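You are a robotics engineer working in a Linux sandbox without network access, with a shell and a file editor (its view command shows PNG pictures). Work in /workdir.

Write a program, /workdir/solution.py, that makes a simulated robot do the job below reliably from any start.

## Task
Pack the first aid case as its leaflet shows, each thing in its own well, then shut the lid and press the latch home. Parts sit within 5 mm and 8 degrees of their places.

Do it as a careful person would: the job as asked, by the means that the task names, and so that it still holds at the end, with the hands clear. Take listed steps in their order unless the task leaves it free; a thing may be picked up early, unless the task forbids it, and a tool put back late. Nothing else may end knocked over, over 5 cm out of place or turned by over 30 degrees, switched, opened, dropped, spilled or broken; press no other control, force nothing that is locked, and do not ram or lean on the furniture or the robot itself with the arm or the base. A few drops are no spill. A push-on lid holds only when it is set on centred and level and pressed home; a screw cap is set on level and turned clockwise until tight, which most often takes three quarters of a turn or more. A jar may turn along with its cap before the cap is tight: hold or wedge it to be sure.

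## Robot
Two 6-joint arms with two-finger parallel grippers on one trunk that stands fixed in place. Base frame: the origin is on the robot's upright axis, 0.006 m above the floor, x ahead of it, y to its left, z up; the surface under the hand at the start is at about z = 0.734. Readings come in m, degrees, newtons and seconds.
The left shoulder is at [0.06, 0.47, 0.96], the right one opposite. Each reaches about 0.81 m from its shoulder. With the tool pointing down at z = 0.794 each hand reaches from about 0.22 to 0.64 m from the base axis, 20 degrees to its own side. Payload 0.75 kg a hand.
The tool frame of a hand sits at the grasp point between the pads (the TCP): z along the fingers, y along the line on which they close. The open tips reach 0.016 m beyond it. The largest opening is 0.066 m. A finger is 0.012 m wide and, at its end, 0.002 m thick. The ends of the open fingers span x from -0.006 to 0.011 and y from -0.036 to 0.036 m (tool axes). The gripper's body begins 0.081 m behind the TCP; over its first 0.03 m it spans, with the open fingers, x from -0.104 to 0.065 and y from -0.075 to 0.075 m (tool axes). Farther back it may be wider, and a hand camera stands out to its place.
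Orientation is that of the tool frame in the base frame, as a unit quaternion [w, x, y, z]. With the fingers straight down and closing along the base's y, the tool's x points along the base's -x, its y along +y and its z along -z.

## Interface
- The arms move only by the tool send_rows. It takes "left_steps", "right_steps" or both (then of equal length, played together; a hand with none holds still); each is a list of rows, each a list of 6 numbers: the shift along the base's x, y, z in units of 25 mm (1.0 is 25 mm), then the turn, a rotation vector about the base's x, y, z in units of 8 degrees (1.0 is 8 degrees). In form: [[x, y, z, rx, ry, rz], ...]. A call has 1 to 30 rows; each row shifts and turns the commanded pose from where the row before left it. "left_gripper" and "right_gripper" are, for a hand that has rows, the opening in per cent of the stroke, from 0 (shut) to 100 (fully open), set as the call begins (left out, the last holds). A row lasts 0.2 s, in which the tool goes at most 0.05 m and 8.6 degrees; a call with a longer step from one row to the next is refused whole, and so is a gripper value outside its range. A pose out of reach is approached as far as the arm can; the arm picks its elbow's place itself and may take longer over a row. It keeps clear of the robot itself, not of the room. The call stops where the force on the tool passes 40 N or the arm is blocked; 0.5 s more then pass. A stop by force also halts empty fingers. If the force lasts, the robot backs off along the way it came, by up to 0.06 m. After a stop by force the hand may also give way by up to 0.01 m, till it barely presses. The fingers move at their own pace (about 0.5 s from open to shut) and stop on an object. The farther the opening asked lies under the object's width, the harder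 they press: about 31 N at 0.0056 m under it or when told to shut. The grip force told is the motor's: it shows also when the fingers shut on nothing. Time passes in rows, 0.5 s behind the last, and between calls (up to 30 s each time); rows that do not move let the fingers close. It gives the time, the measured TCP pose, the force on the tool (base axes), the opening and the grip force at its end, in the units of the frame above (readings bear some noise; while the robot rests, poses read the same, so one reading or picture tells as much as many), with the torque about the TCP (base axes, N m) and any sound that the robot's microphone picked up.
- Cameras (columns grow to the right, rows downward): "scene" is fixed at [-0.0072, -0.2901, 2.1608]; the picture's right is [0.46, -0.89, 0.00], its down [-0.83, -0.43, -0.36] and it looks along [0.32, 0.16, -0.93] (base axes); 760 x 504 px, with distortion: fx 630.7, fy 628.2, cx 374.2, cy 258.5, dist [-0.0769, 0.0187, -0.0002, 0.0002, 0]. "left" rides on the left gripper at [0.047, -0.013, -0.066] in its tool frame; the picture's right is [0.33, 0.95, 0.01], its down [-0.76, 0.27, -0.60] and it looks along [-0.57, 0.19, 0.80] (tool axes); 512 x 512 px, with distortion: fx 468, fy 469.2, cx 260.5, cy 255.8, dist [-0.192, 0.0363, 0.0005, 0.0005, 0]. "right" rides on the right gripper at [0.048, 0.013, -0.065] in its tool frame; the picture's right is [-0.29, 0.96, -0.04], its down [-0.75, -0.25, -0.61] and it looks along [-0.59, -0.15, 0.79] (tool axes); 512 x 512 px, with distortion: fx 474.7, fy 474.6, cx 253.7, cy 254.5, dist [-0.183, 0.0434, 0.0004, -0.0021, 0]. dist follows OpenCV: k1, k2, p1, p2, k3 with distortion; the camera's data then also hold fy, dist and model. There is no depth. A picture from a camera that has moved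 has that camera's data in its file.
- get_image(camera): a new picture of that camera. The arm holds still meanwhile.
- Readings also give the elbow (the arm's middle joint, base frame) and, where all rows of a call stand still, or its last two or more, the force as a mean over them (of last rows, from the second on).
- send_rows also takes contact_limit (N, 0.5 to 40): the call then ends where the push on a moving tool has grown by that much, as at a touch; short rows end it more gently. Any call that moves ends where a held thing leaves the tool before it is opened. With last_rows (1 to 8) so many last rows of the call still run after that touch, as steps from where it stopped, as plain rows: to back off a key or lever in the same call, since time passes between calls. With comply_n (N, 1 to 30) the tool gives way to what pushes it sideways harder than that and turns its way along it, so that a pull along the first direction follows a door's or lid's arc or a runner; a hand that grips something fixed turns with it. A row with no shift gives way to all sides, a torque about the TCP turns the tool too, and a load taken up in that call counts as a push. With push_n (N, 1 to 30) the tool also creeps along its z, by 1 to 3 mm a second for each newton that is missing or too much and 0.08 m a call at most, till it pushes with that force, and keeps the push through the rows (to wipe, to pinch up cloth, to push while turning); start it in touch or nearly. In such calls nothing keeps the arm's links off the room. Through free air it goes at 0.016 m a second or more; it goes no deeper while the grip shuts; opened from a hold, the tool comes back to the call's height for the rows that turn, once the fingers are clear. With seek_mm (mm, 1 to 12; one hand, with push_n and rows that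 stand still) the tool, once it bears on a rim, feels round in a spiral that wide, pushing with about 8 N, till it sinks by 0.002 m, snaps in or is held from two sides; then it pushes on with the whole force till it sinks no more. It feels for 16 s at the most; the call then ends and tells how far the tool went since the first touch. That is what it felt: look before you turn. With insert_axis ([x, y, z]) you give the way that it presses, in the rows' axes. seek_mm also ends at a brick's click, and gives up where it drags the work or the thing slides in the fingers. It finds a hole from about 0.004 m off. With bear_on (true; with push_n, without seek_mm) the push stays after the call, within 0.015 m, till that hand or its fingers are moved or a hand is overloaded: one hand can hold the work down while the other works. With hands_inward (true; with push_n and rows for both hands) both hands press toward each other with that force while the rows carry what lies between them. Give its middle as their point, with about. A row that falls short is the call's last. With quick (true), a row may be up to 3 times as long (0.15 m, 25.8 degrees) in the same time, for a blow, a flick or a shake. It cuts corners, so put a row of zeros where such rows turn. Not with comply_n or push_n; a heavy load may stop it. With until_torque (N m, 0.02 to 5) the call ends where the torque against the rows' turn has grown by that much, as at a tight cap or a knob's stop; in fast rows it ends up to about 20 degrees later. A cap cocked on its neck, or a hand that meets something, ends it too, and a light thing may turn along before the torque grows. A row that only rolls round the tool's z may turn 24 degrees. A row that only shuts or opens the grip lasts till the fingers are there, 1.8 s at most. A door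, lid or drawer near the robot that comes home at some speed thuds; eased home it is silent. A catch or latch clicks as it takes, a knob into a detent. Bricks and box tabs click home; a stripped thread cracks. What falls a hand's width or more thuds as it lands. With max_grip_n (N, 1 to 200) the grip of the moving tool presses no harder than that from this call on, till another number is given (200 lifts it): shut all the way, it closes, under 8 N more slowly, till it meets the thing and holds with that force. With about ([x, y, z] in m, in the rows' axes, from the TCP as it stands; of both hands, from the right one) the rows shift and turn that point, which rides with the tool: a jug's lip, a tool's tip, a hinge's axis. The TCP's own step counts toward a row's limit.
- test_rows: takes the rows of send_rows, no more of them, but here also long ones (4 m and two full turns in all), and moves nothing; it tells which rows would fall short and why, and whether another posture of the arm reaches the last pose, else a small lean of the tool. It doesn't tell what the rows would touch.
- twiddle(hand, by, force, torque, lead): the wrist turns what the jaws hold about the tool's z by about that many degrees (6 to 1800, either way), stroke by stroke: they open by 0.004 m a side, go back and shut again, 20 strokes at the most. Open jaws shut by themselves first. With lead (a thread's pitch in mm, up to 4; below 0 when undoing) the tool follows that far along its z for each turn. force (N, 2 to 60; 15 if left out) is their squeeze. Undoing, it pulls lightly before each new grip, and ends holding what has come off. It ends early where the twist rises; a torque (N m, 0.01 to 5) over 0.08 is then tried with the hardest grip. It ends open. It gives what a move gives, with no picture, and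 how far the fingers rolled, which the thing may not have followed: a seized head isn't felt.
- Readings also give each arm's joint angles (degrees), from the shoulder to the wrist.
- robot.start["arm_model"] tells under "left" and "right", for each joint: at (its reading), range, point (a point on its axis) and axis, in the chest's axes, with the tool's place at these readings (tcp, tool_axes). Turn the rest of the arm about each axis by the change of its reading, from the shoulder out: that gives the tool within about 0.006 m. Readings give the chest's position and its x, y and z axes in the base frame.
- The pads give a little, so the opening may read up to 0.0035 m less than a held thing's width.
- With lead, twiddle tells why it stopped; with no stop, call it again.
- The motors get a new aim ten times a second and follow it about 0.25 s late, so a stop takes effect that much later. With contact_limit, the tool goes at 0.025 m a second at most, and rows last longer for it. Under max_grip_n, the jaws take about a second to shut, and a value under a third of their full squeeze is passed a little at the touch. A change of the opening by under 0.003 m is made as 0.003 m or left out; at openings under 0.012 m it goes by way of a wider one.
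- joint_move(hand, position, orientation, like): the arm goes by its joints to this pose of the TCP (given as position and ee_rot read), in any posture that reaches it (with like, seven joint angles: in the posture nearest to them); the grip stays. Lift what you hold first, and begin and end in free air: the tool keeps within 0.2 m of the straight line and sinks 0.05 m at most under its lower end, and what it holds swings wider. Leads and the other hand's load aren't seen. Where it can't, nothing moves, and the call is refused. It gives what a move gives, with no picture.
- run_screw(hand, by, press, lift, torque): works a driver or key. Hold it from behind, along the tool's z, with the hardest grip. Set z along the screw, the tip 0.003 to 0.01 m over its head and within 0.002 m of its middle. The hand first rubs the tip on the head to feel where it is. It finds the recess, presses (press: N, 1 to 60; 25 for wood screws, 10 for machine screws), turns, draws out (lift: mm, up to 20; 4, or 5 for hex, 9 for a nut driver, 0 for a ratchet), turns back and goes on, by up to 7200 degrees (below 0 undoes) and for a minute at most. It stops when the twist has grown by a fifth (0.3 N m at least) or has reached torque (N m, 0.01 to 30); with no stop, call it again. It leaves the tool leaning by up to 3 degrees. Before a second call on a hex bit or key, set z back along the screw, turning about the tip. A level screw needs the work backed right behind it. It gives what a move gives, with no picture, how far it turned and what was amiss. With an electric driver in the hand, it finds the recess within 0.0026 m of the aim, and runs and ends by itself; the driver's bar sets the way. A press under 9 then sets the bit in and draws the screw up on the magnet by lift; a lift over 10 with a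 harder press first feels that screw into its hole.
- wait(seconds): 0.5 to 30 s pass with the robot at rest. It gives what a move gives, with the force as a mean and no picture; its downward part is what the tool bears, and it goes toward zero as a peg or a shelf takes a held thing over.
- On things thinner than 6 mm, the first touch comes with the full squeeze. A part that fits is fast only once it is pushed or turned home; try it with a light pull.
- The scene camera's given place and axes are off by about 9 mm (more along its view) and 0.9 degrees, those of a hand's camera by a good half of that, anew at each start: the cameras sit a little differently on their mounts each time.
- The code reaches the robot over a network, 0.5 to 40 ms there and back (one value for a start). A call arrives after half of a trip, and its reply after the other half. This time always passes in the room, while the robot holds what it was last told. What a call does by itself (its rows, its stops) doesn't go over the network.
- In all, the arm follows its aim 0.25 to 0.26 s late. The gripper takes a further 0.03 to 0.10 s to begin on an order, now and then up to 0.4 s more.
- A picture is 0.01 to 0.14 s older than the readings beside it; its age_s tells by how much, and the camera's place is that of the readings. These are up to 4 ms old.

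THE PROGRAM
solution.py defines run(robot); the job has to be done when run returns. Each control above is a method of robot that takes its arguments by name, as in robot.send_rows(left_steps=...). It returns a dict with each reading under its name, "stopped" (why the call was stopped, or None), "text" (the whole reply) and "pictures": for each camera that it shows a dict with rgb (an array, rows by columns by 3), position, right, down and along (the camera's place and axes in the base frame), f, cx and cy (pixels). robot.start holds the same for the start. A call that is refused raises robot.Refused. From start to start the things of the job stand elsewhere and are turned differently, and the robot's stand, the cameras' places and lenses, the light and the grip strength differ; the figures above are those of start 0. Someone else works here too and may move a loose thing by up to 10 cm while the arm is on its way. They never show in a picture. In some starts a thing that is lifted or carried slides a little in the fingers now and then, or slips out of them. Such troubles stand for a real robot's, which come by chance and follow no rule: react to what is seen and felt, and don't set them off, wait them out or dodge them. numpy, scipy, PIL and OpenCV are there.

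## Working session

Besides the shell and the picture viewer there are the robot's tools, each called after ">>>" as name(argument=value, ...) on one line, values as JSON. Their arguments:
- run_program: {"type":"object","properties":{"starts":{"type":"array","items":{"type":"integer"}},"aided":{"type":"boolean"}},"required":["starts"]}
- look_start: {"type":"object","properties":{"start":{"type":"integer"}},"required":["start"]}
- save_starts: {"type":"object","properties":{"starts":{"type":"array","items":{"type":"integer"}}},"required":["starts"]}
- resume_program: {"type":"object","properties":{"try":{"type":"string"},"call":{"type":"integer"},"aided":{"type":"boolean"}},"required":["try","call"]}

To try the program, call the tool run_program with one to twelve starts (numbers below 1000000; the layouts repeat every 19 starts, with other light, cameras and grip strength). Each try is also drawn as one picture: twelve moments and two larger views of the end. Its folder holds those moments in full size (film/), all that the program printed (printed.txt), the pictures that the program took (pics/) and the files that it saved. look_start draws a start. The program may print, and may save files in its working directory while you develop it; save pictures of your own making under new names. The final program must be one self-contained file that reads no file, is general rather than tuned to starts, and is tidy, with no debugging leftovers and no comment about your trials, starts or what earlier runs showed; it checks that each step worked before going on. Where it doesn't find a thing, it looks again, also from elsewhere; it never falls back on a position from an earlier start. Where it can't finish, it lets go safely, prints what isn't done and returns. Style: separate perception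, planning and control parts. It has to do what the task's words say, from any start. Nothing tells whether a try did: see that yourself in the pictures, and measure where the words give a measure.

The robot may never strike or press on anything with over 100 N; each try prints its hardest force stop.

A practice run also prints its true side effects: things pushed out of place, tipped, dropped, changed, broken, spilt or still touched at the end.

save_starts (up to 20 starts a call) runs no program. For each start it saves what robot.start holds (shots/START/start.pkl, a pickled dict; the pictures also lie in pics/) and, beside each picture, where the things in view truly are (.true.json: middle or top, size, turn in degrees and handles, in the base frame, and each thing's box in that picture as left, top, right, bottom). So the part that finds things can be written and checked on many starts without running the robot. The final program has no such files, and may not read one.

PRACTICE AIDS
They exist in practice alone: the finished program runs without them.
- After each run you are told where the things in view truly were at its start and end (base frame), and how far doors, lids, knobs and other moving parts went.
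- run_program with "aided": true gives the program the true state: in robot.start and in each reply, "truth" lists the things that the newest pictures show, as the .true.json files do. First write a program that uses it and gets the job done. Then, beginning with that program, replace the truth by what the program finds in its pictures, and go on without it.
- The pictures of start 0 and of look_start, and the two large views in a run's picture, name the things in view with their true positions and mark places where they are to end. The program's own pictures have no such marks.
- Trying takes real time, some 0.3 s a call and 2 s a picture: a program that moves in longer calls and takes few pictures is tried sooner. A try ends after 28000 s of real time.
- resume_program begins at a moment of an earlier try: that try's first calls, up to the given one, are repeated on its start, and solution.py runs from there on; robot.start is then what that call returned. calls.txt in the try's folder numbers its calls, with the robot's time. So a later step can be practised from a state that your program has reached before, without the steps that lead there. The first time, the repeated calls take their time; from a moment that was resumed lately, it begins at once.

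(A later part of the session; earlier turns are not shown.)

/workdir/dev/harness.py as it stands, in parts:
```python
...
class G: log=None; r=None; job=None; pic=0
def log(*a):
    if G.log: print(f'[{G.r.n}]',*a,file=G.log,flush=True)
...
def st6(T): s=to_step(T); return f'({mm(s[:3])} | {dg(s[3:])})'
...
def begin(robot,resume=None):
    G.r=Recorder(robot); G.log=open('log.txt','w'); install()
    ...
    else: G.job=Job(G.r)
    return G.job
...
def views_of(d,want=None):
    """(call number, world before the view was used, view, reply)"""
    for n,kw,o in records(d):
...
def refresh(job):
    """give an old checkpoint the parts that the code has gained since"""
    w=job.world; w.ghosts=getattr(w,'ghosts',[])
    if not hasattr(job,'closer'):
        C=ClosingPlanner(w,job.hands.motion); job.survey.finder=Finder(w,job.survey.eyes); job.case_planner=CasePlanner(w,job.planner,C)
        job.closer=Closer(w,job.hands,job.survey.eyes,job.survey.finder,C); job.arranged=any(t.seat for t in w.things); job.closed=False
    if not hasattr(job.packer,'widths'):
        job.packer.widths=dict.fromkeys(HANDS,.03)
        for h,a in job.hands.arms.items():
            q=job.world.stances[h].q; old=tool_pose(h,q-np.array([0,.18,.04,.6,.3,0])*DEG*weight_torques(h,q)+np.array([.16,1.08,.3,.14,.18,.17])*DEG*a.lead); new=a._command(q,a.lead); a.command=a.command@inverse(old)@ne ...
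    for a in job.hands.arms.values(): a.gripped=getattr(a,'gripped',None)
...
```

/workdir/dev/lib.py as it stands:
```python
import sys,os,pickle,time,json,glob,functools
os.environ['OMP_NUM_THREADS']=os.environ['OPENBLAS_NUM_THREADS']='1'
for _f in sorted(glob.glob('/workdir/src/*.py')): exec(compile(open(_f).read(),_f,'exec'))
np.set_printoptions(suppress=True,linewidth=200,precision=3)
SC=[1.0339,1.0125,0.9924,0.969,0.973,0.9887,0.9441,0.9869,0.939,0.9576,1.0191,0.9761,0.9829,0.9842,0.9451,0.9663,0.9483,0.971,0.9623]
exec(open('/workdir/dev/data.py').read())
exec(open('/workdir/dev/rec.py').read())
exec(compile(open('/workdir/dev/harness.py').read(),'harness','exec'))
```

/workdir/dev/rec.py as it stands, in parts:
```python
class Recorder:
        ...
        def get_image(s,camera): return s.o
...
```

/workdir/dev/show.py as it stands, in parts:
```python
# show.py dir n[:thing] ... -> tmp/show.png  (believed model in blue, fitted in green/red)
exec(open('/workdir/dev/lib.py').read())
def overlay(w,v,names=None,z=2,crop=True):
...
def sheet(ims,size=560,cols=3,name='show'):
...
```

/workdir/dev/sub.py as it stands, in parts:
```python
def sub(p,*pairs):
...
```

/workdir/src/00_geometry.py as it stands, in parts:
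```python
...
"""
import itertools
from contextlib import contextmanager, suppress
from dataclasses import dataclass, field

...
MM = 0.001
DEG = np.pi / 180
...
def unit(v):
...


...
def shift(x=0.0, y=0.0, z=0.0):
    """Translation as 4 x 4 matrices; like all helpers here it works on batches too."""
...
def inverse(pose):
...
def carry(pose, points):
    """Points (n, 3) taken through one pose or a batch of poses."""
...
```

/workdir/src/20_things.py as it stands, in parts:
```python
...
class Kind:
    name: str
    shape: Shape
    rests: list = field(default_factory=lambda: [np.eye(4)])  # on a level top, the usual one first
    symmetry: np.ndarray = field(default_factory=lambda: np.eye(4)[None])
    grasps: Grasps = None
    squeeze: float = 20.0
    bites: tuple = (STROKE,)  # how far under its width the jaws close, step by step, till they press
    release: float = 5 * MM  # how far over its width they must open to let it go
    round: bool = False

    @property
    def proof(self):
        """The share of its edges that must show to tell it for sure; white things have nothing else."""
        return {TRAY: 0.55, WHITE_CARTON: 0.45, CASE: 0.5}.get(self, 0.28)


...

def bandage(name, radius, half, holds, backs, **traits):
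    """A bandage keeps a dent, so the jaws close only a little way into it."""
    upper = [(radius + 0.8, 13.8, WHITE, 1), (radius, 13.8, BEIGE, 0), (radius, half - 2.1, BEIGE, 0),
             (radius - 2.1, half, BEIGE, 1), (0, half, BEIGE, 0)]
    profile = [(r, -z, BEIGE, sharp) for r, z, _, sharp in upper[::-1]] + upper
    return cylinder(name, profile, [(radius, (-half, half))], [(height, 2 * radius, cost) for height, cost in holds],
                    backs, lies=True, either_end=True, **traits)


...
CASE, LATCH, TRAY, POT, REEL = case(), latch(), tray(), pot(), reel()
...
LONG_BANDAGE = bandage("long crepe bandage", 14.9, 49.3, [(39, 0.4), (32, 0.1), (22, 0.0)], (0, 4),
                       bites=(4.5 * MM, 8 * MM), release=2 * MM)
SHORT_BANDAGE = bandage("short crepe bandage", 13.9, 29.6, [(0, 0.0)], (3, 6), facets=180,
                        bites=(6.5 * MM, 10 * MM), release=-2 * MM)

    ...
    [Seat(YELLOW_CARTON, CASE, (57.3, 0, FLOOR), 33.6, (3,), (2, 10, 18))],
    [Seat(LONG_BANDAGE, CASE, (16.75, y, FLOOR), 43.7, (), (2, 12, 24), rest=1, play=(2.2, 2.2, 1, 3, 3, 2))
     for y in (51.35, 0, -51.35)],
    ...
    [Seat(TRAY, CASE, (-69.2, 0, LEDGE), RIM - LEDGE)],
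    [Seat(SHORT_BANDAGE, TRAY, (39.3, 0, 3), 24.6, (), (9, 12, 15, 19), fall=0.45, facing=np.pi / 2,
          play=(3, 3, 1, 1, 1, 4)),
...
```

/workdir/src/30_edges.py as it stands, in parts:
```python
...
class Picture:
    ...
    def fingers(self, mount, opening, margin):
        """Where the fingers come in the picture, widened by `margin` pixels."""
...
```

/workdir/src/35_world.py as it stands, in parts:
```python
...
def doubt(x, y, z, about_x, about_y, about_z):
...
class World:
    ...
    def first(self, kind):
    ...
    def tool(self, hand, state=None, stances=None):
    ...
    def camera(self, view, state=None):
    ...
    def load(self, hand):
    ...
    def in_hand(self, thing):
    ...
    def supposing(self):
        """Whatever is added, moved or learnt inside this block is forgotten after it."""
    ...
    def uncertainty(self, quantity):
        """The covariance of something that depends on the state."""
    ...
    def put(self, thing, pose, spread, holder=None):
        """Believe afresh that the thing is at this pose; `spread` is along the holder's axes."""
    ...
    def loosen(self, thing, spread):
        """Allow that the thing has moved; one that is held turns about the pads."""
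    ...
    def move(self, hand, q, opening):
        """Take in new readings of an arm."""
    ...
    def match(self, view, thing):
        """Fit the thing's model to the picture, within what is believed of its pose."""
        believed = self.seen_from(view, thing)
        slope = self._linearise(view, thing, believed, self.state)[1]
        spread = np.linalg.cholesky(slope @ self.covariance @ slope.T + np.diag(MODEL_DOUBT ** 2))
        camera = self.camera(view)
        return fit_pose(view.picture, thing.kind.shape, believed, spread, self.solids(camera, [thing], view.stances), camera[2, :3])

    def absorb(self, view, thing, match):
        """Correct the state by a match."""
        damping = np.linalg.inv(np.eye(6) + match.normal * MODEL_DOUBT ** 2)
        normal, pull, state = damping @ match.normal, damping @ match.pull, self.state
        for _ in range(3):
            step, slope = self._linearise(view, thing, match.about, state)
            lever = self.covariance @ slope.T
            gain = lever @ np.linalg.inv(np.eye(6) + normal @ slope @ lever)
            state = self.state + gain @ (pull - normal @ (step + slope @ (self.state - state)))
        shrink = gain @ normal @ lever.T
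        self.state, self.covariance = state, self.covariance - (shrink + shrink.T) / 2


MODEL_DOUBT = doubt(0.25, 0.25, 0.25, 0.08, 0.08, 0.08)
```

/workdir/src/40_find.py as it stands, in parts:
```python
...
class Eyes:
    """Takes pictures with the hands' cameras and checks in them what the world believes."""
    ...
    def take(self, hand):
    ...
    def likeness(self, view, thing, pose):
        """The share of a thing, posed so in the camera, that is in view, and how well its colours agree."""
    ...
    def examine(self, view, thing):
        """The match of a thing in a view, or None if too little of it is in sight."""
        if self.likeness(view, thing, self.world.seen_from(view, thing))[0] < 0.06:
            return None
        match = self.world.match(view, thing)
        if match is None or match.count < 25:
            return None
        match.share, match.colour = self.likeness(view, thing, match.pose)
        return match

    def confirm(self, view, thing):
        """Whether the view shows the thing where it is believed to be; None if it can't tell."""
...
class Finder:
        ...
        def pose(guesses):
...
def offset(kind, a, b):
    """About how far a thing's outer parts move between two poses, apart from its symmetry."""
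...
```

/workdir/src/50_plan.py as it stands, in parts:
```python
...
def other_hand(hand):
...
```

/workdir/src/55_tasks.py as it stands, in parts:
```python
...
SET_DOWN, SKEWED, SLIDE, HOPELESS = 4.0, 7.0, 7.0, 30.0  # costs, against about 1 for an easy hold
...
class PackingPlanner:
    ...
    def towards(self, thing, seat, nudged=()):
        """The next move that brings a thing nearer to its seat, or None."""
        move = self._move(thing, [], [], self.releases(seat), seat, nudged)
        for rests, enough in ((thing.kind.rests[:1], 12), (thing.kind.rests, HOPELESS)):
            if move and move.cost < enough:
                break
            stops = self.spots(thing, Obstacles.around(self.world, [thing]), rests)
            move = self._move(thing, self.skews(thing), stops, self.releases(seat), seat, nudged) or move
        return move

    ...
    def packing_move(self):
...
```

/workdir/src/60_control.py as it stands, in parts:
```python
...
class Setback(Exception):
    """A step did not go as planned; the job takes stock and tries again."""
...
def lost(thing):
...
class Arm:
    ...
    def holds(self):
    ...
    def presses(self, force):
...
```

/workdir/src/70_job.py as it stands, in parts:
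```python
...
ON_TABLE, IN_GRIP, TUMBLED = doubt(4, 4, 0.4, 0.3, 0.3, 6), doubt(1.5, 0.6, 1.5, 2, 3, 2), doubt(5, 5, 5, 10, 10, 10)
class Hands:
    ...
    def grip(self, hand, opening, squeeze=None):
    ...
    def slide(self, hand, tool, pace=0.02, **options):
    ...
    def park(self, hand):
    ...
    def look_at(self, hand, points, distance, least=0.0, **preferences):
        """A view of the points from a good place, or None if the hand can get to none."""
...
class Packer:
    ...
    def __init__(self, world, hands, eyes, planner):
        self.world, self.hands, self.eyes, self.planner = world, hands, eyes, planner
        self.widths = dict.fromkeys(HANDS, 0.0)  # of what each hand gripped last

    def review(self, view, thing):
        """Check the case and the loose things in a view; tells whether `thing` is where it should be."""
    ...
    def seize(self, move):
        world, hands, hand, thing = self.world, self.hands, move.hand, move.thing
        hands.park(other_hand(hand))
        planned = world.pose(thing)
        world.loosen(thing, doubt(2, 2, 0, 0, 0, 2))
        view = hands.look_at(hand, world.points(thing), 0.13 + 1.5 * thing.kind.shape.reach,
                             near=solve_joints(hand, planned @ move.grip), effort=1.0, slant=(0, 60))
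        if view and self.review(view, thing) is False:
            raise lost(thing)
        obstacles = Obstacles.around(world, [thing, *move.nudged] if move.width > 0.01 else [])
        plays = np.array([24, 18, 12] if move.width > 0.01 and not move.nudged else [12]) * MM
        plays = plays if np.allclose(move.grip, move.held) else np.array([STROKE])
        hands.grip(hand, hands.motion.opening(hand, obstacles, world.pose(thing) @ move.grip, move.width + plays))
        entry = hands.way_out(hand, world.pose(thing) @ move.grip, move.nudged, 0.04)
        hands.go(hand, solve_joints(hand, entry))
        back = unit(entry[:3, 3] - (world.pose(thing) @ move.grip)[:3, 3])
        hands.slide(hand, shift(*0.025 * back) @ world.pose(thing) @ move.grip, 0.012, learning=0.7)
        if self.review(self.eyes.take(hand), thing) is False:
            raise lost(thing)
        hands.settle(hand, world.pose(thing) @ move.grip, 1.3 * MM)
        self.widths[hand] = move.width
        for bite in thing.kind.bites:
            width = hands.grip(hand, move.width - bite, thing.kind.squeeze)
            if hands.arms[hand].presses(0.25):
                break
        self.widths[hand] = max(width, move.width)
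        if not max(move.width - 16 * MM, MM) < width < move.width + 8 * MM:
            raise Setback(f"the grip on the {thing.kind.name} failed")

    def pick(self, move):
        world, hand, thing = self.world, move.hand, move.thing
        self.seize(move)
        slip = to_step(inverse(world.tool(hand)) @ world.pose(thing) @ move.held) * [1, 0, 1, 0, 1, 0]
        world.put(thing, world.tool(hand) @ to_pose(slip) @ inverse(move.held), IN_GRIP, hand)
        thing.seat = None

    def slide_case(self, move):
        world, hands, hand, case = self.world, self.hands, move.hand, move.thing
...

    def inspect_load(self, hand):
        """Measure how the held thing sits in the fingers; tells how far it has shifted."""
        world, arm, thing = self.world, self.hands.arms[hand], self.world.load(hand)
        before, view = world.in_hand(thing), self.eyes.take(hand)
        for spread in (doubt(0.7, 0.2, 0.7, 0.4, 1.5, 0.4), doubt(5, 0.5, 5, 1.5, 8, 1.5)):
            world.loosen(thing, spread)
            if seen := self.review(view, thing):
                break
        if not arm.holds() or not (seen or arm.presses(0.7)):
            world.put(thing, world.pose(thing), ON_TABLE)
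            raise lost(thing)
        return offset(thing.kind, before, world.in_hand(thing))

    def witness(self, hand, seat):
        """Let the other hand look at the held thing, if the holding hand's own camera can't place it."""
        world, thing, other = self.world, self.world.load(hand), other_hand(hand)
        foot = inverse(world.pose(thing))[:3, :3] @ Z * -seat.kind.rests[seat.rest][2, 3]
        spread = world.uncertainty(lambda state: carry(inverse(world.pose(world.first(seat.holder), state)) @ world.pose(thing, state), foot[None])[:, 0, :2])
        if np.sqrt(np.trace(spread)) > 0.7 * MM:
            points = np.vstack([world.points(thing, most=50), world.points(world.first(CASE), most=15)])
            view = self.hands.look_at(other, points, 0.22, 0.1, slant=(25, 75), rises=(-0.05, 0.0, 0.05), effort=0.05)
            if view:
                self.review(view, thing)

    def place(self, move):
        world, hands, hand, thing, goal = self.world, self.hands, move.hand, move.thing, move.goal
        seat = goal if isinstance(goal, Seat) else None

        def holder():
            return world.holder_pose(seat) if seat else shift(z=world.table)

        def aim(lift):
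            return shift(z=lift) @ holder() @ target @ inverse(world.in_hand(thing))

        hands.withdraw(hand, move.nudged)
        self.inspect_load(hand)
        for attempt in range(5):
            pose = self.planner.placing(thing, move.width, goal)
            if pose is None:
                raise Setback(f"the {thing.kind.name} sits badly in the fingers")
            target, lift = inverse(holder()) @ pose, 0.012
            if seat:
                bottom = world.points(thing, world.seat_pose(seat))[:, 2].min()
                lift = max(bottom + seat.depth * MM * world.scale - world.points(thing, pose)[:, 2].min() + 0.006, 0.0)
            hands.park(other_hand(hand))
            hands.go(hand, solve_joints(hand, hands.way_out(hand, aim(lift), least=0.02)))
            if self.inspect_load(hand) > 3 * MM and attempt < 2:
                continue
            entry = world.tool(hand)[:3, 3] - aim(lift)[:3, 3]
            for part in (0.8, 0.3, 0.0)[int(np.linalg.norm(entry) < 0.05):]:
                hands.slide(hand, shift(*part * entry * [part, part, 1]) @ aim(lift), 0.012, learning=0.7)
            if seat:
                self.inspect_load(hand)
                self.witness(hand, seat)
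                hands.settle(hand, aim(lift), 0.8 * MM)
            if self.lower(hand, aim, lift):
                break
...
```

View /workdir/tmp/show.png

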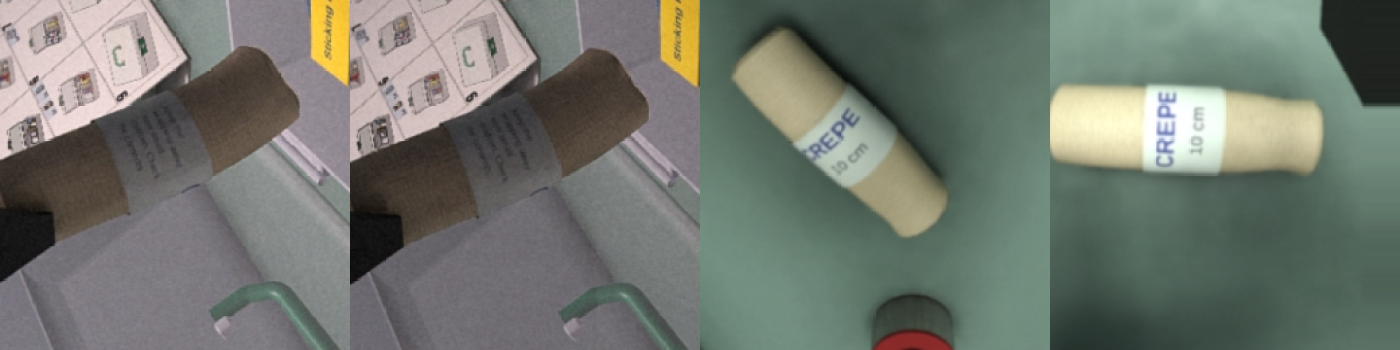

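```bash
cd /workdir && cat > dev/lg.sh <<'E'
#!/bin/bash
# lg.sh DIR from to [kind]: compact log between two calls
awk -v a=$2 -v b=$3 -v k="$4" '{n=substr($1,2)+0; if(n>=a&&n<=b&&$2!="PIC"&&($3!="sc"||$2==k)) print}' /workdir/runs/$1/log.txt | sed -E 's/ \| [-0-9. ]+ F / F/; s/  +/ /g; s/\. / /g; s/\.\]/]/; s/\[ /[/; s/w 0\.0/w/' | cut -c1-130
E
chmod +x dev/lg.sh; dev/lg.sh 030_start191 379 406 short; echo; dev/lg.sh 030_start195 418 424 short;  echo; dev/lg.sh 030_start195 441 447 short; echo; dev/lg.sh 030_start193 431 436 short; python dev/show.py -s330 030_start191 392:short 406:short 030_start195 424:short 447:short 459:short 030_start193 436:short
```

```text
[379] grip r 66.0 -> 66.1 0.0 
[381] suppose 1 0.76 -0.8 0.4 0.2 0.2
[381] suppose 1 0.76 -0.9 0.4 0.3 0.3
[381] DONE tray r seat c1 [-0.8 0.4 0.2 / 0.2] ''
[381] MOVE short l seat c8 grip (-11.0 0.0 -5.6 | 109.6 -0.0 142.8) cpu 148
[384] short sc 0.56 col 0.99 sh 1.00 n 159 sur 0.4
[385] grip l 52.0 -> 51.9 0.0 
[386] move l seize by 5.5 -19.6 -41.8 miss 0.3 0.3 0.0 F[-9 6 4] w519 
[387] move l seize by -0.3 -0.3 -15.0 miss 0.1 -0.3 -0.3 F[2 -2 6] w519 
[388] short sc 0.61 col 1.00 sh 1.00 n 136 sur 1.1
[389] move l settle by 0.1 -0.0 -24.5 miss -0.4 -0.2 0.2 F[-8 4 4] w519 
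[390] grip l 21.5 -> 12.5 1.8 
[391] move l withdraw by 0.0 0.0 30.0 miss -0.2 0.5 -0.5 F[-2 2 -7] w217 
[392] short sc 0.15 col 0.74 sh 0.67 n 85 sur 2.6
[392] short sc 0.15 col 0.75 sh 0.67 n 86 sur 1.2
[392] DONE short l seat c8 [-276.2 -105.3 -37.1 / 13.2] Setback('the short crepe bandage is not where it should be')
[392] SETBACK the short crepe bandage is not where it should be ['carry_out', 'place', 'inspect_load']
[393] grip l 44.0 -> 43.8 0.0 
[394] move l rise by -0.0 0.0 100.0 miss 0.0 0.7 0.2 F[-0 0 -7] w438 
[396] grip l 66.0 -> 65.8 0.1 
[404] MOVE short l seat c8 grip (-11.0 0.0 5.6 | -0.0 105.0 0.0) cpu 151
[406] short sc 0.27 col 0.94 sh 1.00 n 139 sur 0.4
[406] DONE short l seat c8 [-275.0 -104.3 -66.5 / 13.8] Setback('the short crepe bandage is not where it should be')
[406] SETBACK the short crepe bandage is not where it should be ['carry_out', 'pick', 'seize']

[418] move l settle by -0.3 -0.2 -25.1 miss -1.1 0.8 0.2 F[0 0 5] w512 
[419] move l settle by 1.1 -0.8 -0.2 miss -0.4 0.0 -0.1 F[-8 5 4] w512 
[420] grip l 20.9 -> 18.7 0.4 
[421] move l withdraw by 0.0 -0.0 30.0 miss 0.3 0.6 0.3 F[-1 0 -8] w216 
[422] short sc 0.19 col 0.47 sh 0.86 n 102 sur 3.8
[422] short sc 0.23 col 0.61 sh 0.88 n 102 sur 2.1
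[422] load shift (3.9 0.4 9.2 | -0.3 -2.1 -1.4)
[423] move l place by -36.3 -226.8 10.9 miss 0.9 -0.1 0.2 F[-7 13 1] w216 
[424] short sc 0.07 col 0.23 sh 0.83 n 105 sur 1.5
[424] short sc 0.07 col 0.21 sh 0.83 n 114 sur 0.9
[424] DONE short l spot c15 Setback('the short crepe bandage is not where it should be')
[424] SETBACK the short crepe bandage is not where it should be ['carry_out', 'place', 'inspect_load']

[441] move l settle by -0.5 -0.3 -25.0 miss -1.1 -0.2 -0.8 F[2 -2 5] w51 
[442] grip l 20.9 -> 21.1 0.0 
[443] grip l 17.4 -> 15.6 1.1 
[444] move l withdraw by -0.0 0.0 30.0 miss -0.3 0.0 -0.3 F[-2 1 -9] w179 
[445] short sc 0.16 col 0.45 sh 0.72 n 91 sur 3.4
[445] short sc 0.22 col 0.58 sh 0.79 n 95 sur 2.9
[445] load shift (4.6 1.1 9.5 | -0.8 -1.2 -3.3)
[446] move l place by -36.8 -226.7 11.9 miss -0.6 0.8 -0.2 F[-7 13 1] w179 
[447] short sc 0.08 col 0.21 sh 0.77 n 99 sur 1.1
[447] short sc 0.08 col 0.22 sh 0.77 n 99 sur 0.5
[447] DONE short l spot c15 Setback('the short crepe bandage is not where it should be')
[447] SETBACK the short crepe bandage is not where it should be ['carry_out', 'place', 'inspect_load']

[431] move l settle by -1.2 0.7 -0.1 miss -0.8 -0.0 -0.8 F[11 -1 -6] w51 
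[432] grip l 20.3 -> 18.2 0.6 
[433] move l withdraw by 0.0 0.0 30.0 miss -1.0 -0.2 -0.9 F[-2 -1 -9] w203 
[434] short sc 0.18 col 0.55 sh 0.72 n 78 sur 1.9
[434] short sc 0.28 col 0.86 sh 0.75 n 86 sur 4.2
[434] load shift (-7.1 1.1 19.6 | -0.6 -2.8 -0.7)
[435] move l place by 36.4 -376.6 105.9 miss -0.3 -0.2 0.2 F[-13 15 -1] w203 
[436] short sc 0.10 col 0.71 sh 0.58 n 60 sur 3.7
[436] short sc 0.18 col 0.65 sh 0.82 n 93 sur 4.4
[436] DONE short l seat c9 [1.0 -0.2 49.5 / 0.1] Setback('the short crepe bandage is not where it should be')
[436] SETBACK the short crepe bandage is not where it should be ['carry_out', 'place', 'inspect_load']
```

View /workdir/tmp/show.png

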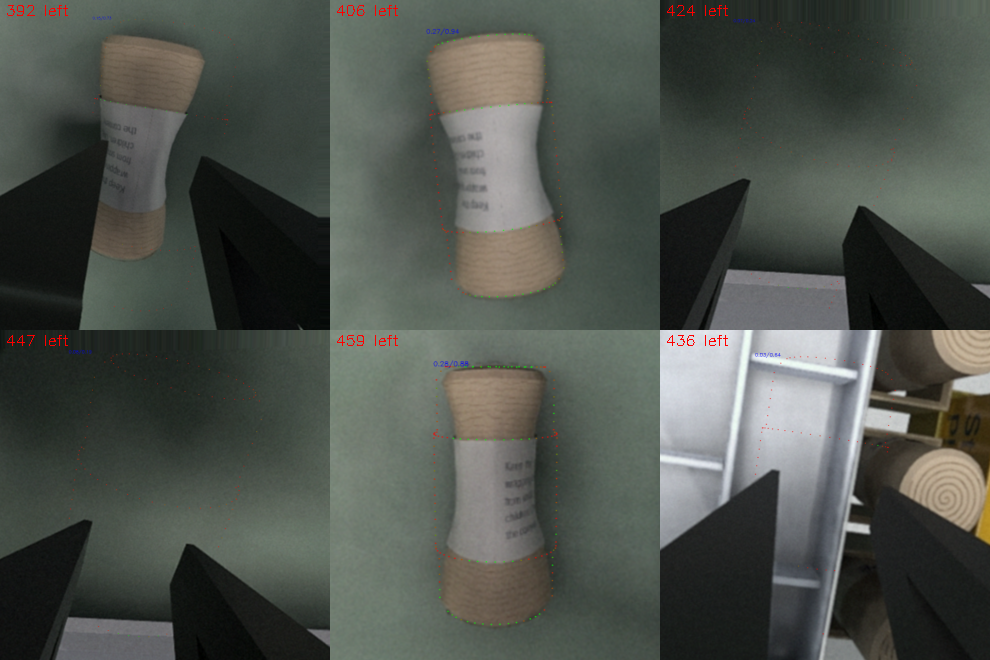

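```bash
cd /workdir && cat > tmp/a.py <<'E'
import pickle,sys
for d in sys.argv[1:]:
    f=open(f'/workdir/{d}/rec.pkl','rb'); n=0; k=0; t=0
    while True:
        try: name,kw,o=pickle.load(f)
        except EOFError: break
        if name in('start','note'): continue
        n+=1
        if 'left_width' not in o: continue
        for hh in('left','right'):
            if kw.get(hh+'_gripper') and kw.get('max_grip_n'): h=hh; k=4; print(f"\n{d[-3:]} {n} {h[0]} {last[h+'_width']*1e3:.0f}>{kw[h+'_gripper']*.66:.1f} dt {o['clock']-t:.1f}:",end='')
        if k: k-=1; print(f" {o[h+'_width']*1e3:.1f}/{o[h+'_gripper_force']}",end='')
        t=o['clock']; last=o
E
python tmp/a.py runs/030_start19[0135]
```

```text
190 104 l 49>26.0 dt 1.3: 25.7/2.3 25.6/1.7 25.4/1.9 25.4/1.6
190 338 l 54>26.2 dt 1.7: 25.1/2.5 25.0/2.1 24.8/1.7 24.8/1.8
190 367 l 54>26.1 dt 1.5: 24.8/2.1 24.7/1.0 24.6/1.5 24.6/1.6
190 394 l 55>26.1 dt 1.7: 24.8/2.3 24.6/2.0 24.6/1.8 24.6/2.2
190 416 l 55>26.1 dt 1.8: 24.2/1.8 24.6/1.4 24.6/1.1 24.6/0.7
190 548 l 53>22.1 dt 1.9: 22.8/0.1
190 549 l 23>18.6 dt 0.9: 16.9/0.7 16.9/0.4 16.9/1.0 16.9/0.2
191 218 l 54>25.5 dt 1.0: 26.1/1.9 26.1/1.3 26.1/0.8 26.1/1.2
191 252 l 54>25.5 dt 1.2: 24.6/2.4 24.4/1.7 24.4/1.0 24.4/1.2
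191 282 l 54>25.5 dt 0.9: 24.9/2.0 24.4/1.6 24.4/1.6 24.4/1.5
191 390 l 52>21.5 dt 1.6: 12.5/1.8 21.7/0.0 43.8/0.0 43.8/0.2
191 427 l 52>21.5 dt 1.0: 21.7/0.1
191 428 l 22>18.0 dt 1.2: 18.0/0.1 17.7/0.7 17.7/0.2 17.7/0.5
193 211 l 54>24.2 dt 1.7: 24.2/2.0 24.2/0.6 24.1/1.4 24.1/1.7
193 241 l 54>24.2 dt 1.5: 24.4/1.9 24.3/1.1 24.3/1.1 24.3/1.5
193 271 l 54>24.2 dt 1.5: 24.6/1.6 24.4/1.1 24.4/1.7 24.4/0.9
193 432 l 51>20.3 dt 2.5: 18.2/0.6 20.3/0.1 20.3/0.0 42.3/0.0
193 490 l 51>20.3 dt 1.5: 18.7/0.1
193 491 l 19>16.8 dt 0.7: 15.9/1.2 15.9/1.0 15.9/0.5 15.9/0.5
195 228 l 48>24.9 dt 1.3: 25.0/1.8 25.0/1.1 25.0/0.8 25.0/0.9
195 259 l 42>24.9 dt 1.3: 23.9/2.5 23.7/1.4 23.7/1.6 23.7/1.7
195 295 l 42>24.9 dt 1.1: 25.0/2.0 24.7/0.9 24.7/1.3 24.7/1.0
195 420 l 51>20.9 dt 1.7: 18.7/0.4 21.6/0.1 21.6/0.0 43.7/0.1
195 442 l 51>20.9 dt 1.6: 21.1/0.0
195 443 l 21>17.4 dt 1.4: 15.6/1.1 17.9/0.1 17.9/0.1 43.9/0.2
195 495 l 51>20.9 dt 1.5: 23.4/0.1
195 496 l 23>17.4 dt 0.7: 17.4/0.1 17.4/0.6 17.4/0.3 17.4/0.7
```

```bash
cd /workdir && cat > solution.py <<'E'
exec(open('/workdir/dev/lib.py').read())
def run(robot):
    job=begin(robot,('030_start191',381)); w=job.world; H=job.hands; P=job.packer
    try:
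        m=job.planner.packing_move(); h,t=m.hand,m.thing; print(st6(m.grip))
        class Stop(Exception): pass
        old=H.grip
        def g(h,o,s=None):
            if s: raise Stop
            return old(h,o)
        H.grip=g; m.grip=m.held=m.grip@shift(z=.006)
        try: P.seize(m)
        except Stop: pass
        del H.grip; T=w.tool(h)
        def rd(tag):
            o=[G.r.wait(seconds=.5) for _ in range(5)]; print(tag,[round(x[h+'_width']*1e3,1) for x in o[::4]],[x[h+'_gripper_force'] for x in o])
        x=H.grip(h,.032); rd(f'pre {x}')
        for i in range(4):
            a=x-.0033; x=H.grip(h,a,20); rd(f'{a*1e3:.1f} {x*1e3:.1f}')
            if i:
                H.slide(h,shift(z=.02)@T,.012); o=G.r.get_image(camera=h); print('  lifted',[k['centre'] for k in o['truth'] if 'short' in k['name']],w.stances[h].opening); H.slide(h,T,.01)
    except Exception as e: print(repr(e)[:100]); log(traceback.format_exc())
E
```

```text
(no output)
```

>>> resume_program(try="030_start191", call=381, aided=true)

```text
start 191: the program ran to its end; ended at 947 s after 47 calls; force stops 0; side effects: fa short is still touched; picture: runs/033_start191/film.png
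truly, at the start (base frame, m): first aid case middle [0.46, -0.057, 0.784], turned -80.0 degrees; white dressing carton middle [0.505, -0.453, 0.754], turned 130.0 degrees; purple lozenge carton middle [0.364, 0.341, 0.761], turned -84.0 degrees; yellow plaster carton middle [0.547, 0.125, 0.775], turned 77.0 degrees; small saline bottle middle [0.421, 0.17, 0.795], turned 67.0 degrees; small antiseptic bottle middle [0.28, 0.094, 0.795], turned 39.0 degrees; red balm pot middle [0.525, -0.284, 0.758], turned 18.0 degrees; long crepe bandage middle [0.46, 0.305, 0.75]; long crepe bandage middle [0.26, 0.269, 0.75]; long crepe bandage middle [0.589, 0.304, 0.75]; lift out tray middle [0.401, -0.305, 0.75], turned -85.0 degrees; short crepe bandage middle [0.357, 0.263, 0.748]; plaster tape reel middle [0.565, -0.363, 0.749], turned -148.0 degrees; plaster tape reel middle [0.634, -0.154, 0.749], turned -99.0 degrees; green latch middle [0.615, -0.029, 1.007], turned to 70.0 degrees (shut 0.0, open 80.0); case lid middle [0.601, -0.032, 0.907], turned to 110.0 degrees (shut 0.0, open 110.0)
truly, at the end (base frame, m): first aid case middle [0.404, -0.06, 0.784], turned -101.0 degrees; white dressing carton middle [0.419, 0.032, 0.759], turned -102.0 degrees; yellow plaster carton middle [0.39, -0.117, 0.78], turned 79.0 degrees; small saline bottle middle [0.419, -0.169, 0.8], turned 98.0 degrees; small antiseptic bottle middle [0.342, -0.154, 0.8], turned -146.0 degrees; long crepe bandage middle [0.449, -0.085, 0.79]; long crepe bandage middle [0.398, -0.075, 0.79]; lift out tray middle [0.415, 0.01, 0.815], turned -101.0 degrees; short crepe bandage middle [0.356, 0.264, 0.748]; plaster tape reel middle [0.565, -0.363, 0.749], turned -148.0 degrees; plaster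 tape reel middle [0.634, -0.154, 0.749], turned -99.0 degrees; green plug middle [0.481, 0.599, 0.743], turned 144.0 degrees; green case handle middle [0.55, -0.089, 0.878], turned to 0.1 degrees (shut 0.0, open 90.0); case lid middle [0.544, -0.086, 0.907], turned to 110.0 degrees (shut 0.0, open 110.0)
truly, parts that move: green latch turns from 0 (shut) to 80 (open) degrees: 70 at the start, 70 to 70.1 on the way, 70.1 at the end; case lid turns from 0 (shut) to 110 (open) degrees: 110 at the start, 110 to 110 on the way, 110 at the end; green case handle turns from 0 (shut) to 90 (open) degrees: 0 at the start, 0 to 0.1 on the way, 0.1 at the end
(-11.0 0.0 -5.6 | 109.6 -0.0 142.8)
pre 0.0319 [31.9, 31.9] [0.0, 0.0, 0.0, 0.0, 0.1]
28.6 29.0 [29.0, 29.0] [0.2, 0.0, 0.2, 0.1, 0.0]
25.7 26.1 [26.1, 26.1] [0.0, 0.4, 0.0, 0.1, 0.4]
  lifted [[0.358, 0.263, 0.764]] 0.0261
22.8 21.2 [21.2, 21.2] [0.6, 0.1, 0.5, 0.5, 0.3]
  lifted [[0.357, 0.264, 0.768]] 0.0212
17.9 17.7 [17.7, 17.7] [0.3, 0.8, 0.6, 0.5, 0.0]
  lifted [[0.357, 0.264, 0.768]] 0.0177
```

```bash
cd /workdir && cat > tmp/a.py <<'E'
exec(open('/workdir/dev/show.py').read().split("if __name__")[0])
ims=[]
for s in (190,191,192,193,195):
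  d=f'030_start{s}'; L=open(f'runs/{d}/log.txt').read().split('\n'); ns=[int(l[1:].split(']')[0]) for l in L if 'PIC' in l and 'witness' in l]
  for n,w,v,o in views_of(d,ns):
    t=w.load(other_hand(v.hand))
    if t.kind is not LONG_BANDAGE: continue
    E=Eyes(None,w); E.confirm(v,w.first(CASE)); out=f'{s} {n} '
    def ends():
        p=inverse(w.pose(w.first(CASE)))@w.pose(t); e=carry(p,np.array([-Z,Z])*.049*w.scale*np.sign(p[2,2])); y=np.round(e[0,1]/.05)*.05135
        return '/'.join(mm(x) for x in (e-np.array([.01675,y,0])*w.scale)[:,:2])
    out+=ends(); c=(inverse(w.pose(w.first(CASE)))@(w.camera(v)-w.pose(t)))[:3,3]; out+=f' cam {unit(c).round(1)}'
    for sp in (doubt(0,0,0,0,0,0),doubt(2,1,2,3,5,3)):
        with w.supposing():
            w.loosen(t,sp); m=E.examine(v,t)
            if sp[0]: ims.append(overlay(w,v,['long'],3))
            w.absorb(v,t,m); out+=f' | {m.score:.2f} '+ends()
    print(out,next(l for l in L if 'DONE' in l and int(l[1:].split(']')[0])>n).split('[')[2][:22])
sheet(ims,280,5)
E
python tmp/a.py; grep -h "DONE long.*seat" runs/030_start19[0135]/log.txt | cut -c1-60
```

```text
191 231 -0.0 0.6/-0.8 0.9 cam [ 0.8 -0.2  0.6] | 0.47 1.3 -1.9/-0.6 0.8 | 0.53 -0.3 -2.3/0.6 0.9 -0.1 -0.2 0.0 / 0.4] '
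192 386 -2.1 1.2/-0.9 1.0 cam [ 0.6 -0.4  0.7] | 0.13 -2.1 1.1/-1.0 1.1 | 0.39 -3.2 -7.7/-0.5 0.8 0.0 0.0 0.0 / 0.0] Set
192 447 0.5 -4.4/-0.6 0.2 cam [-0.6  0.1  0.8] | 0.41 0.4 4.1/-0.9 -0.0 | 0.42 0.5 4.1/-1.3 -0.0 0.0 0.0 0.0 / 0.0] Set
193 281 -0.4 -1.5/-0.3 0.8 cam [0.4 0.3 0.9] | 0.46 3.9 -0.7/0.2 1.4 | 0.49 6.4 1.1/-0.1 1.3 1.0 1.8 -0.6 / 1.2] ''
195 239 -1.1 -0.1/0.6 0.5 cam [ 0.7 -0.3  0.7] | 0.37 -3.4 -5.2/0.0 -0.8 | 0.49 -5.8 -5.3/3.2 -0.5 -2.1 -1.5 0.7 / 2.7] '
195 272 -0.4 1.1/-0.0 0.5 cam [0.8 0.2 0.6] | 0.21 -0.4 1.1/0.0 0.4 | 0.38 -5.5 0.4/-1.3 -1.6 -3.0 -2.2 -0.3 / 4.8] 
[358] DONE long l seat c4 [2.7 -3.3 -3.0 / 7.1] ''
[385] DONE long l seat c4 [0.9 0.6 -0.2 / 2.2] ''
[436] DONE long l seat c5 [0.9 1.8 -1.1 / 2.3] ''
[241] DONE long l seat c4 [-0.1 -0.2 0.0 / 0.4] ''
[273] DONE long l seat c4 [0.2 0.2 1.1 / 0.5] ''
[300] DONE long l seat c6 [-0.7 0.2 -1.9 / 4.0] ''
[232] DONE long l seat c4 [3.0 2.6 -0.5 / 3.1] ''
[263] DONE long l seat c4 [1.8 1.5 -0.4 / 2.5] ''
[291] DONE long l seat c6 [1.0 1.8 -0.6 / 1.2] ''
[250] DONE long l seat c5 [-2.1 -1.5 0.7 / 2.7] ''
[283] DONE long l seat c8 [-3.0 -2.2 -0.3 / 4.8] ''
[313] DONE long l seat c10 [1.0 0.5 -0.6 / 1.6] ''
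```

View /workdir/tmp/show.png

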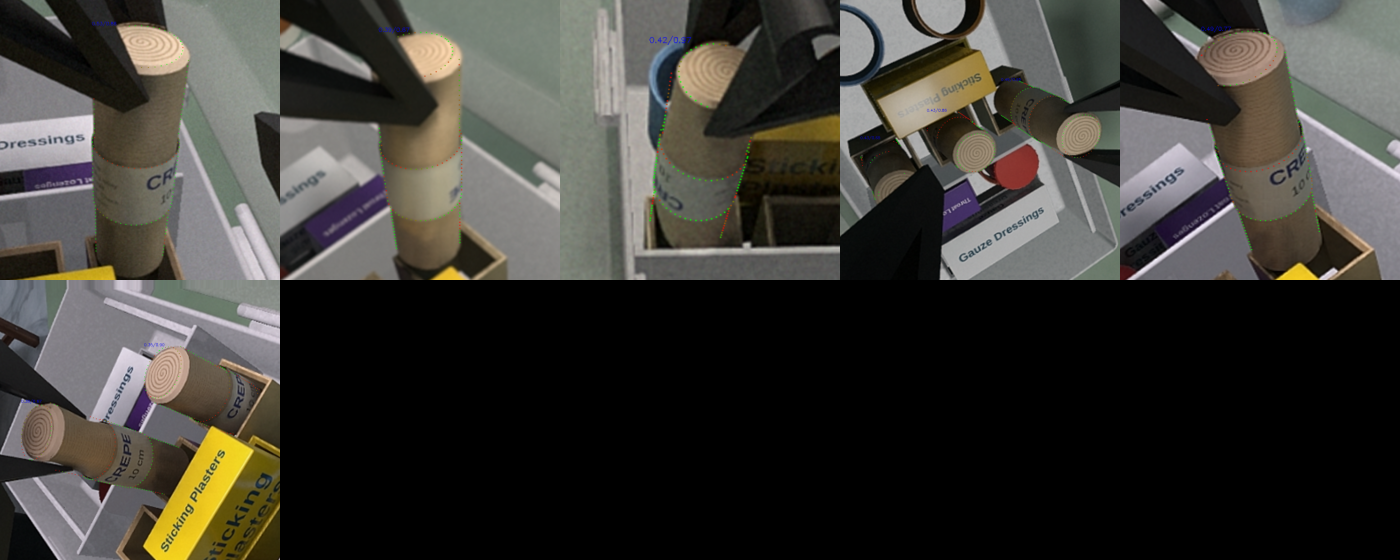

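```bash
cd /workdir && python - <<'E'
exec(open('dev/sub.py').read())
sub('src/20_things.py',("""    bites: tuple = (STROKE,)  # how far under its width the jaws close, step by step, till they press
""",""),("""    round: bool = False

""","""    round: bool = False
    soft: bool = False

"""),
('''def bandage(name, radius, half, holds, backs, **traits):
    """A bandage keeps a dent, so the jaws close only a little way into it."""
''','''def bandage(name, radius, half, holds, backs, **traits):
'''),("backs, lies=True, either_end=True, **traits)","backs, lies=True, either_end=True, soft=True, **traits)"),
("""(0, 4),
                       bites=(4.5 * MM, 8 * MM), release=2 * MM)""","(0, 4), release=2 * MM)"),
("""(3, 6), facets=180,
                        bites=(6.5 * MM, 10 * MM), release=-2 * MM)""","(0,), facets=180, release=-2 * MM)"),
("(), (2, 12, 24), rest=1","(), (5, 13, 24), rest=1"),("(9, 12, 15, 19), fall=0.45","(14, 17, 20, 24), fall=0.3"))
sub('src/35_world.py',("+ np.diag(MODEL_DOUBT ** 2))","+ model_doubt(thing, believed))"),
("match.normal * MODEL_DOUBT ** 2)","match.normal @ model_doubt(thing, match.about))"),
("""MODEL_DOUBT = doubt(0.25, 0.25, 0.25, 0.08, 0.08, 0.08)
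""",'''def model_doubt(thing, pose):
    """How far a fit at this pose in a camera may err; a squeezed thing seems nearer or farther than it is."""
    covariance = np.diag(doubt(0.25, 0.25, 0.25, 0.08, 0.08, 0.08) ** 2)
    if thing.kind.soft and thing.holder in HANDS:
        eye = inverse(pose)[:3, 3]
        for error in (np.r_[0.05 * eye, 0, 0, 0], np.r_[0, 0, 0, 8 * DEG * np.cross(Z, unit(eye))]):
            covariance += np.outer(error, error)
    return covariance
'''))
sub('src/40_find.py',("""        match.share, match.colour = self.likeness(view, thing, match.pose)
""","""        match.share, match.colour = self.likeness(view, thing, match.pose)
        if thing.kind.soft and match.colour > 0.75:  # a dent takes some of its edges away
            match.score += 0.4 * np.clip(0.5 - match.score, 0, match.score)
"""))
sub('src/55_tasks.py',("""        for rests, enough in ((thing.kind.rests[:1], 12), (thing.kind.rests, HOPELESS)):""",
"""        for rests, enough in ((thing.kind.rests[:1], 12), (thing.kind.rests, HOPELESS))[:2 - thing.kind.soft]:"""))
sub('src/70_job.py',("""        self.widths[hand] = move.width
        for bite in thing.kind.bites:
            width = hands.grip(hand, move.width - bite, thing.kind.squeeze)
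            if hands.arms[hand].presses(0.25):
                break
        self.widths[hand] = max(width, move.width)
        if not max(move.width - 16 * MM, MM) < width < move.width + 8 * MM:
            raise Setback(f"the grip on the {thing.kind.name} failed")
""","""        self.widths[hand] = move.width
        width = self.pinch(hand, thing.kind, move.width) if thing.kind.soft else hands.grip(hand, 0.0, thing.kind.squeeze)
        self.widths[hand] = max(width, move.width)
        if not max(move.width - 20 * MM, MM) < width < move.width + 8 * MM:
            raise Setback(f"the grip on the {thing.kind.name} failed")

    def pinch(self, hand, kind, width):
        \"\"\"A soft thing keeps a dent, so the jaws close by small steps, each time a little farther, and stay there.\"\"\"
        arm, deepest = self.hands.arms[hand], min(5.5 + 3 * self.pinches[kind], 12) * MM
        self.pinches[kind] += 1
        opening = arm.grip(width + 2 * MM)
        for _ in range(6):
            opening = arm.grip(opening - 3.3 * MM, kind.squeeze)
            if width - opening > (3.5 * MM if arm.presses(1.1) else deepest):
                break
        return arm.grip(opening, kind.squeeze)
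"""),
("""  # of what each hand gripped last
""","""  # of what each hand gripped last
        self.pinches = Counter()
"""),
("""@ inverse(move.held), IN_GRIP, hand)""","""@ inverse(move.held), IN_GRIP * (1 + thing.kind.soft), hand)"""))
s=open('src/70_job.py').read()
a=s[s.index("    def inspect_load(self, hand):"):s.index("    def place(self, move):")]
sub('src/70_job.py',(a,'''    def inspect_load(self, hand):
        """Measure with the hand's own camera how the held thing sits in the fingers."""
        world, arm, thing = self.world, self.hands.arms[hand], self.world.load(hand)
        view = self.eyes.take(hand)
        for spread in (doubt(0.7, 0.2, 0.7, 0.4, 1.5, 0.4), doubt(5, 0.5, 5, 1.5, 8, 1.5)):
            world.loosen(thing, spread)
            if seen := self.review(view, thing):
                break
        if not arm.holds() or not (seen or arm.presses(0.7)):
            world.put(thing, world.pose(thing), ON_TABLE)
            raise lost(thing)

    def witness(self, hand, seat, enough):
        """Let the other hand look at the held thing from the side, till its foot's place is known well enough."""
        world, thing, holder = self.world, self.world.load(hand), self.world.first(seat.holder)
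        foot = np.r_[inverse(world.pose(thing))[:3, 2] * -seat.kind.rests[seat.rest][2, 3], 1]
        for _ in range(1 + 2 * thing.kind.soft):
            spread = world.uncertainty(lambda state: (inverse(world.pose(holder, state)) @ world.pose(thing, state) @ foot)[:, :2])
            sizes, axes = np.linalg.eigh(spread)
            if np.sqrt(sizes[1]) < enough:
                break
            points = np.vstack([world.points(thing, most=50), world.points(world.first(CASE), most=15)])
            arc = np.arange(0, 181, 30)[:, None] * DEG
            blind = points.mean(0) + np.cos(arc) * (world.pose(holder)[:3, :2] @ axes[:, 1]) + np.sin(arc) * Z
            view = self.hands.look_at(other_hand(hand), points, 0.22, 0.1, slant=(25, 80), rises=(-0.05, 0.0, 0.05),
                                      effort=0.05, unlike=blind)
            if view and self.review(view, thing) is False:
                world.loosen(thing, 2 * IN_GRIP)
                self.eyes.confirm(view, thing)

    def measure_load(self, hand, seat, enough):
        """Tells how far the held thing turns out to have shifted in the fingers."""
        thing = self.world.load(hand)
        before = self.world.in_hand(thing)
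        self.inspect_load(hand)
        if seat:
            self.witness(hand, seat, enough)
        return offset(thing.kind, before, self.world.in_hand(thing))

'''),
("""            if self.inspect_load(hand) > 3 * MM and attempt < 2:
                continue
""","""            if self.measure_load(hand, seat, 2.5 * MM) > 3 * MM and attempt < 2:
                continue
            hands.park(other_hand(hand))
"""),
("""                self.inspect_load(hand)
                self.witness(hand, seat)
""","""                self.measure_load(hand, seat, (0.45 + 0.2 * seat.play[0]) * MM)
"""))
sub('src/00_geometry.py',("import itertools\n","import itertools\nfrom collections import Counter\n"))
sub('dev/harness.py',("""    if not hasattr(job,'closer'):""","""    job.packer.pinches=getattr(job.packer,'pinches',Counter())
    if not hasattr(job,'closer'):"""))
E
dev/lg.sh 030_start193 346 361 tray; echo; dev/lg.sh 030_start195 364 372 tray; python dev/show.py -s330 030_start193 353:tray 361:tray 030_start195 372:tray
```

```text
[346] grip r 14.4 -> 14.8 0.1 
[348] move r seize by 8.3 -6.0 -100.3 miss -2.6 -1.5 -1.5 F[-8 -7 3] w148 
[349] move r seize by 2.6 29.0 -46.1 miss -0.5 -0.4 0.5 F[-4 -5 6] w148 
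[350] tray sc 0.73 col 1.00 sh 0.44 n 246 sur 2.7
[351] move r settle by 2.7 13.0 -21.2 miss 7.5 1.9 13.4 F[-9 -11 27] w14 
[352] move r settle by -7.5 -1.9 -13.4 miss 7.9 2.2 13.0 F[-8 -11 23] w142 
[353] move r settle by -7.9 -2.2 -13.0 miss 7.8 2.3 11.8 F[1 -3 20] w146 
[354] move r settle by -7.8 -2.3 -11.8 miss 6.7 1.0 9.9 F[-1 -5 18] w146 
[355] grip r -63.6 -> 0.0 22.9 
[355] DONE tray r seat c4 [119.2 221.4 -61.4 / 6.7] Setback('the grip on the lift out tray failed')
[355] SETBACK the grip on the lift out tray failed ['carry_out', 'pick', 'seize']
[356] grip r 18.4 -> 17.9 0.1 
[357] move r withdraw by -0.0 -40.0 69.3 miss 0.8 0.6 -0.2 F[7 8 -8] w179 
[357] MOVE tray r seat c4 grip (-6.3 0.0 21.7 | -0.0 -145.0 0.0) cpu 151
[358] grip r 66.0 -> 66.0 0.1 
[361] tray sc 0.11 col 0.91 sh 0.96 n 600 sur 4.0
[361] DONE tray r seat c4 [119.2 221.4 -61.4 / 6.7] Setback('the lift out tray is not where it should be')
[361] SETBACK the lift out tray is not where it should be ['carry_out', 'pick', 'seize']

[364] grip r 66.0 -> 65.8 0.0 
[366] suppose 1 0.43 1.0 -0.1 -0.4 0.1
[366] suppose 1 0.44 1.2 -0.1 -1.8 0.3
[366] DONE anti r seat c0 [1.0 -0.1 -0.5 / 0.1] ''
[366] MOVE tray r seat c1 grip (3.9 0.0 23.8 | -0.0 -165.0 0.0) cpu 146
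[368] tray sc 0.76 col 0.97 sh 0.98 n 600 sur 0.3
[369] grip r 14.4 -> 14.8 0.0 
[370] move r seize by -10.9 -0.8 -109.1 miss -0.0 -0.1 1.0 F[3 -1 5] w148 
[371] move r seize by -0.0 0.1 -16.0 miss -0.6 -0.6 0.4 F[-1 -0 5] w148 
[372] tray sc 0.03 col 0.37 sh 0.37 n 184 sur 0.6
[372] DONE tray r seat c1 [203.4 -200.8 -63.1 / 47.4] Setback('the lift out tray is not where it should be')
[372] SETBACK the lift out tray is not where it should be ['carry_out', 'pick', 'seize']
```

View /workdir/tmp/show.png

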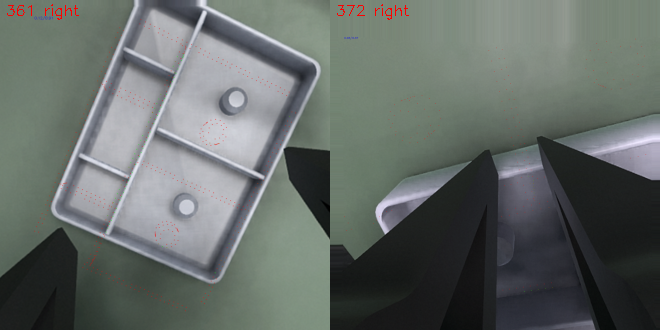

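```bash
cd /workdir && cat > tmp/a.py <<'E'
exec(open('/workdir/dev/show.py').read().split("if __name__")[0])
ims=[]
for n,w,v,o in views_of('030_start193',range(340,385)):
    t=w.first(TRAY)
    if not t: continue
    E=Eyes(None,w); a=st6(w.pose(t))
    if n in(345,350): ims.append(overlay(w,v,['tray'],2,False))
    r=E.confirm(v,t); print(n,a,r,st6(w.pose(t)),mm((inverse(w.pose(t))@w.tool(v.hand))[:3,3]))
sheet(ims,600,2)
E
python tmp/a.py
```

```text
342 (358.4 -266.4 738.7 | 0.1 -0.7 -179.0) None (358.4 -266.4 738.7 | 0.1 -0.7 -179.0) 72.1 -274.4 214.0
345 (358.4 -266.4 738.7 | 0.1 -0.7 -179.0) True (358.4 -265.9 738.7 | 0.1 -0.7 -179.1) 2.0 35.9 191.8
350 (358.3 -265.9 738.7 | 0.1 -0.7 -179.1) True (358.9 -265.9 738.7 | 0.1 -0.7 -179.2) -3.4 13.2 42.8
361 (358.9 -265.9 738.7 | 0.1 -0.7 -179.2) False (358.9 -265.9 738.7 | 0.1 -0.7 -179.2) -15.0 15.6 160.1
370 (368.8 -243.8 738.9 | 0.2 0.1 -178.3) True (369.0 -243.9 738.9 | 0.1 0.1 -178.2) 11.8 60.3 187.3
372 (368.7 -244.2 738.8 | 0.1 0.1 -178.3) True (369.5 -244.4 738.8 | 0.1 0.1 -178.3) -8.4 33.3 160.2
376 (369.0 -244.2 738.8 | 0.1 0.1 -178.3) True (369.1 -244.1 738.8 | 0.2 0.0 -178.4) 19.9 27.5 47.8
380 (369.6 -263.4 772.9 | 0.5 -0.2 -178.6) True (369.6 -262.6 772.8 | 0.7 -0.5 -178.0) 19.8 21.5 23.0
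382 (374.5 -308.8 770.8 | -0.2 -0.1 -60.2) True (374.6 -308.9 770.6 | -0.3 -0.1 -60.3) 19.7 21.5 23.1
```

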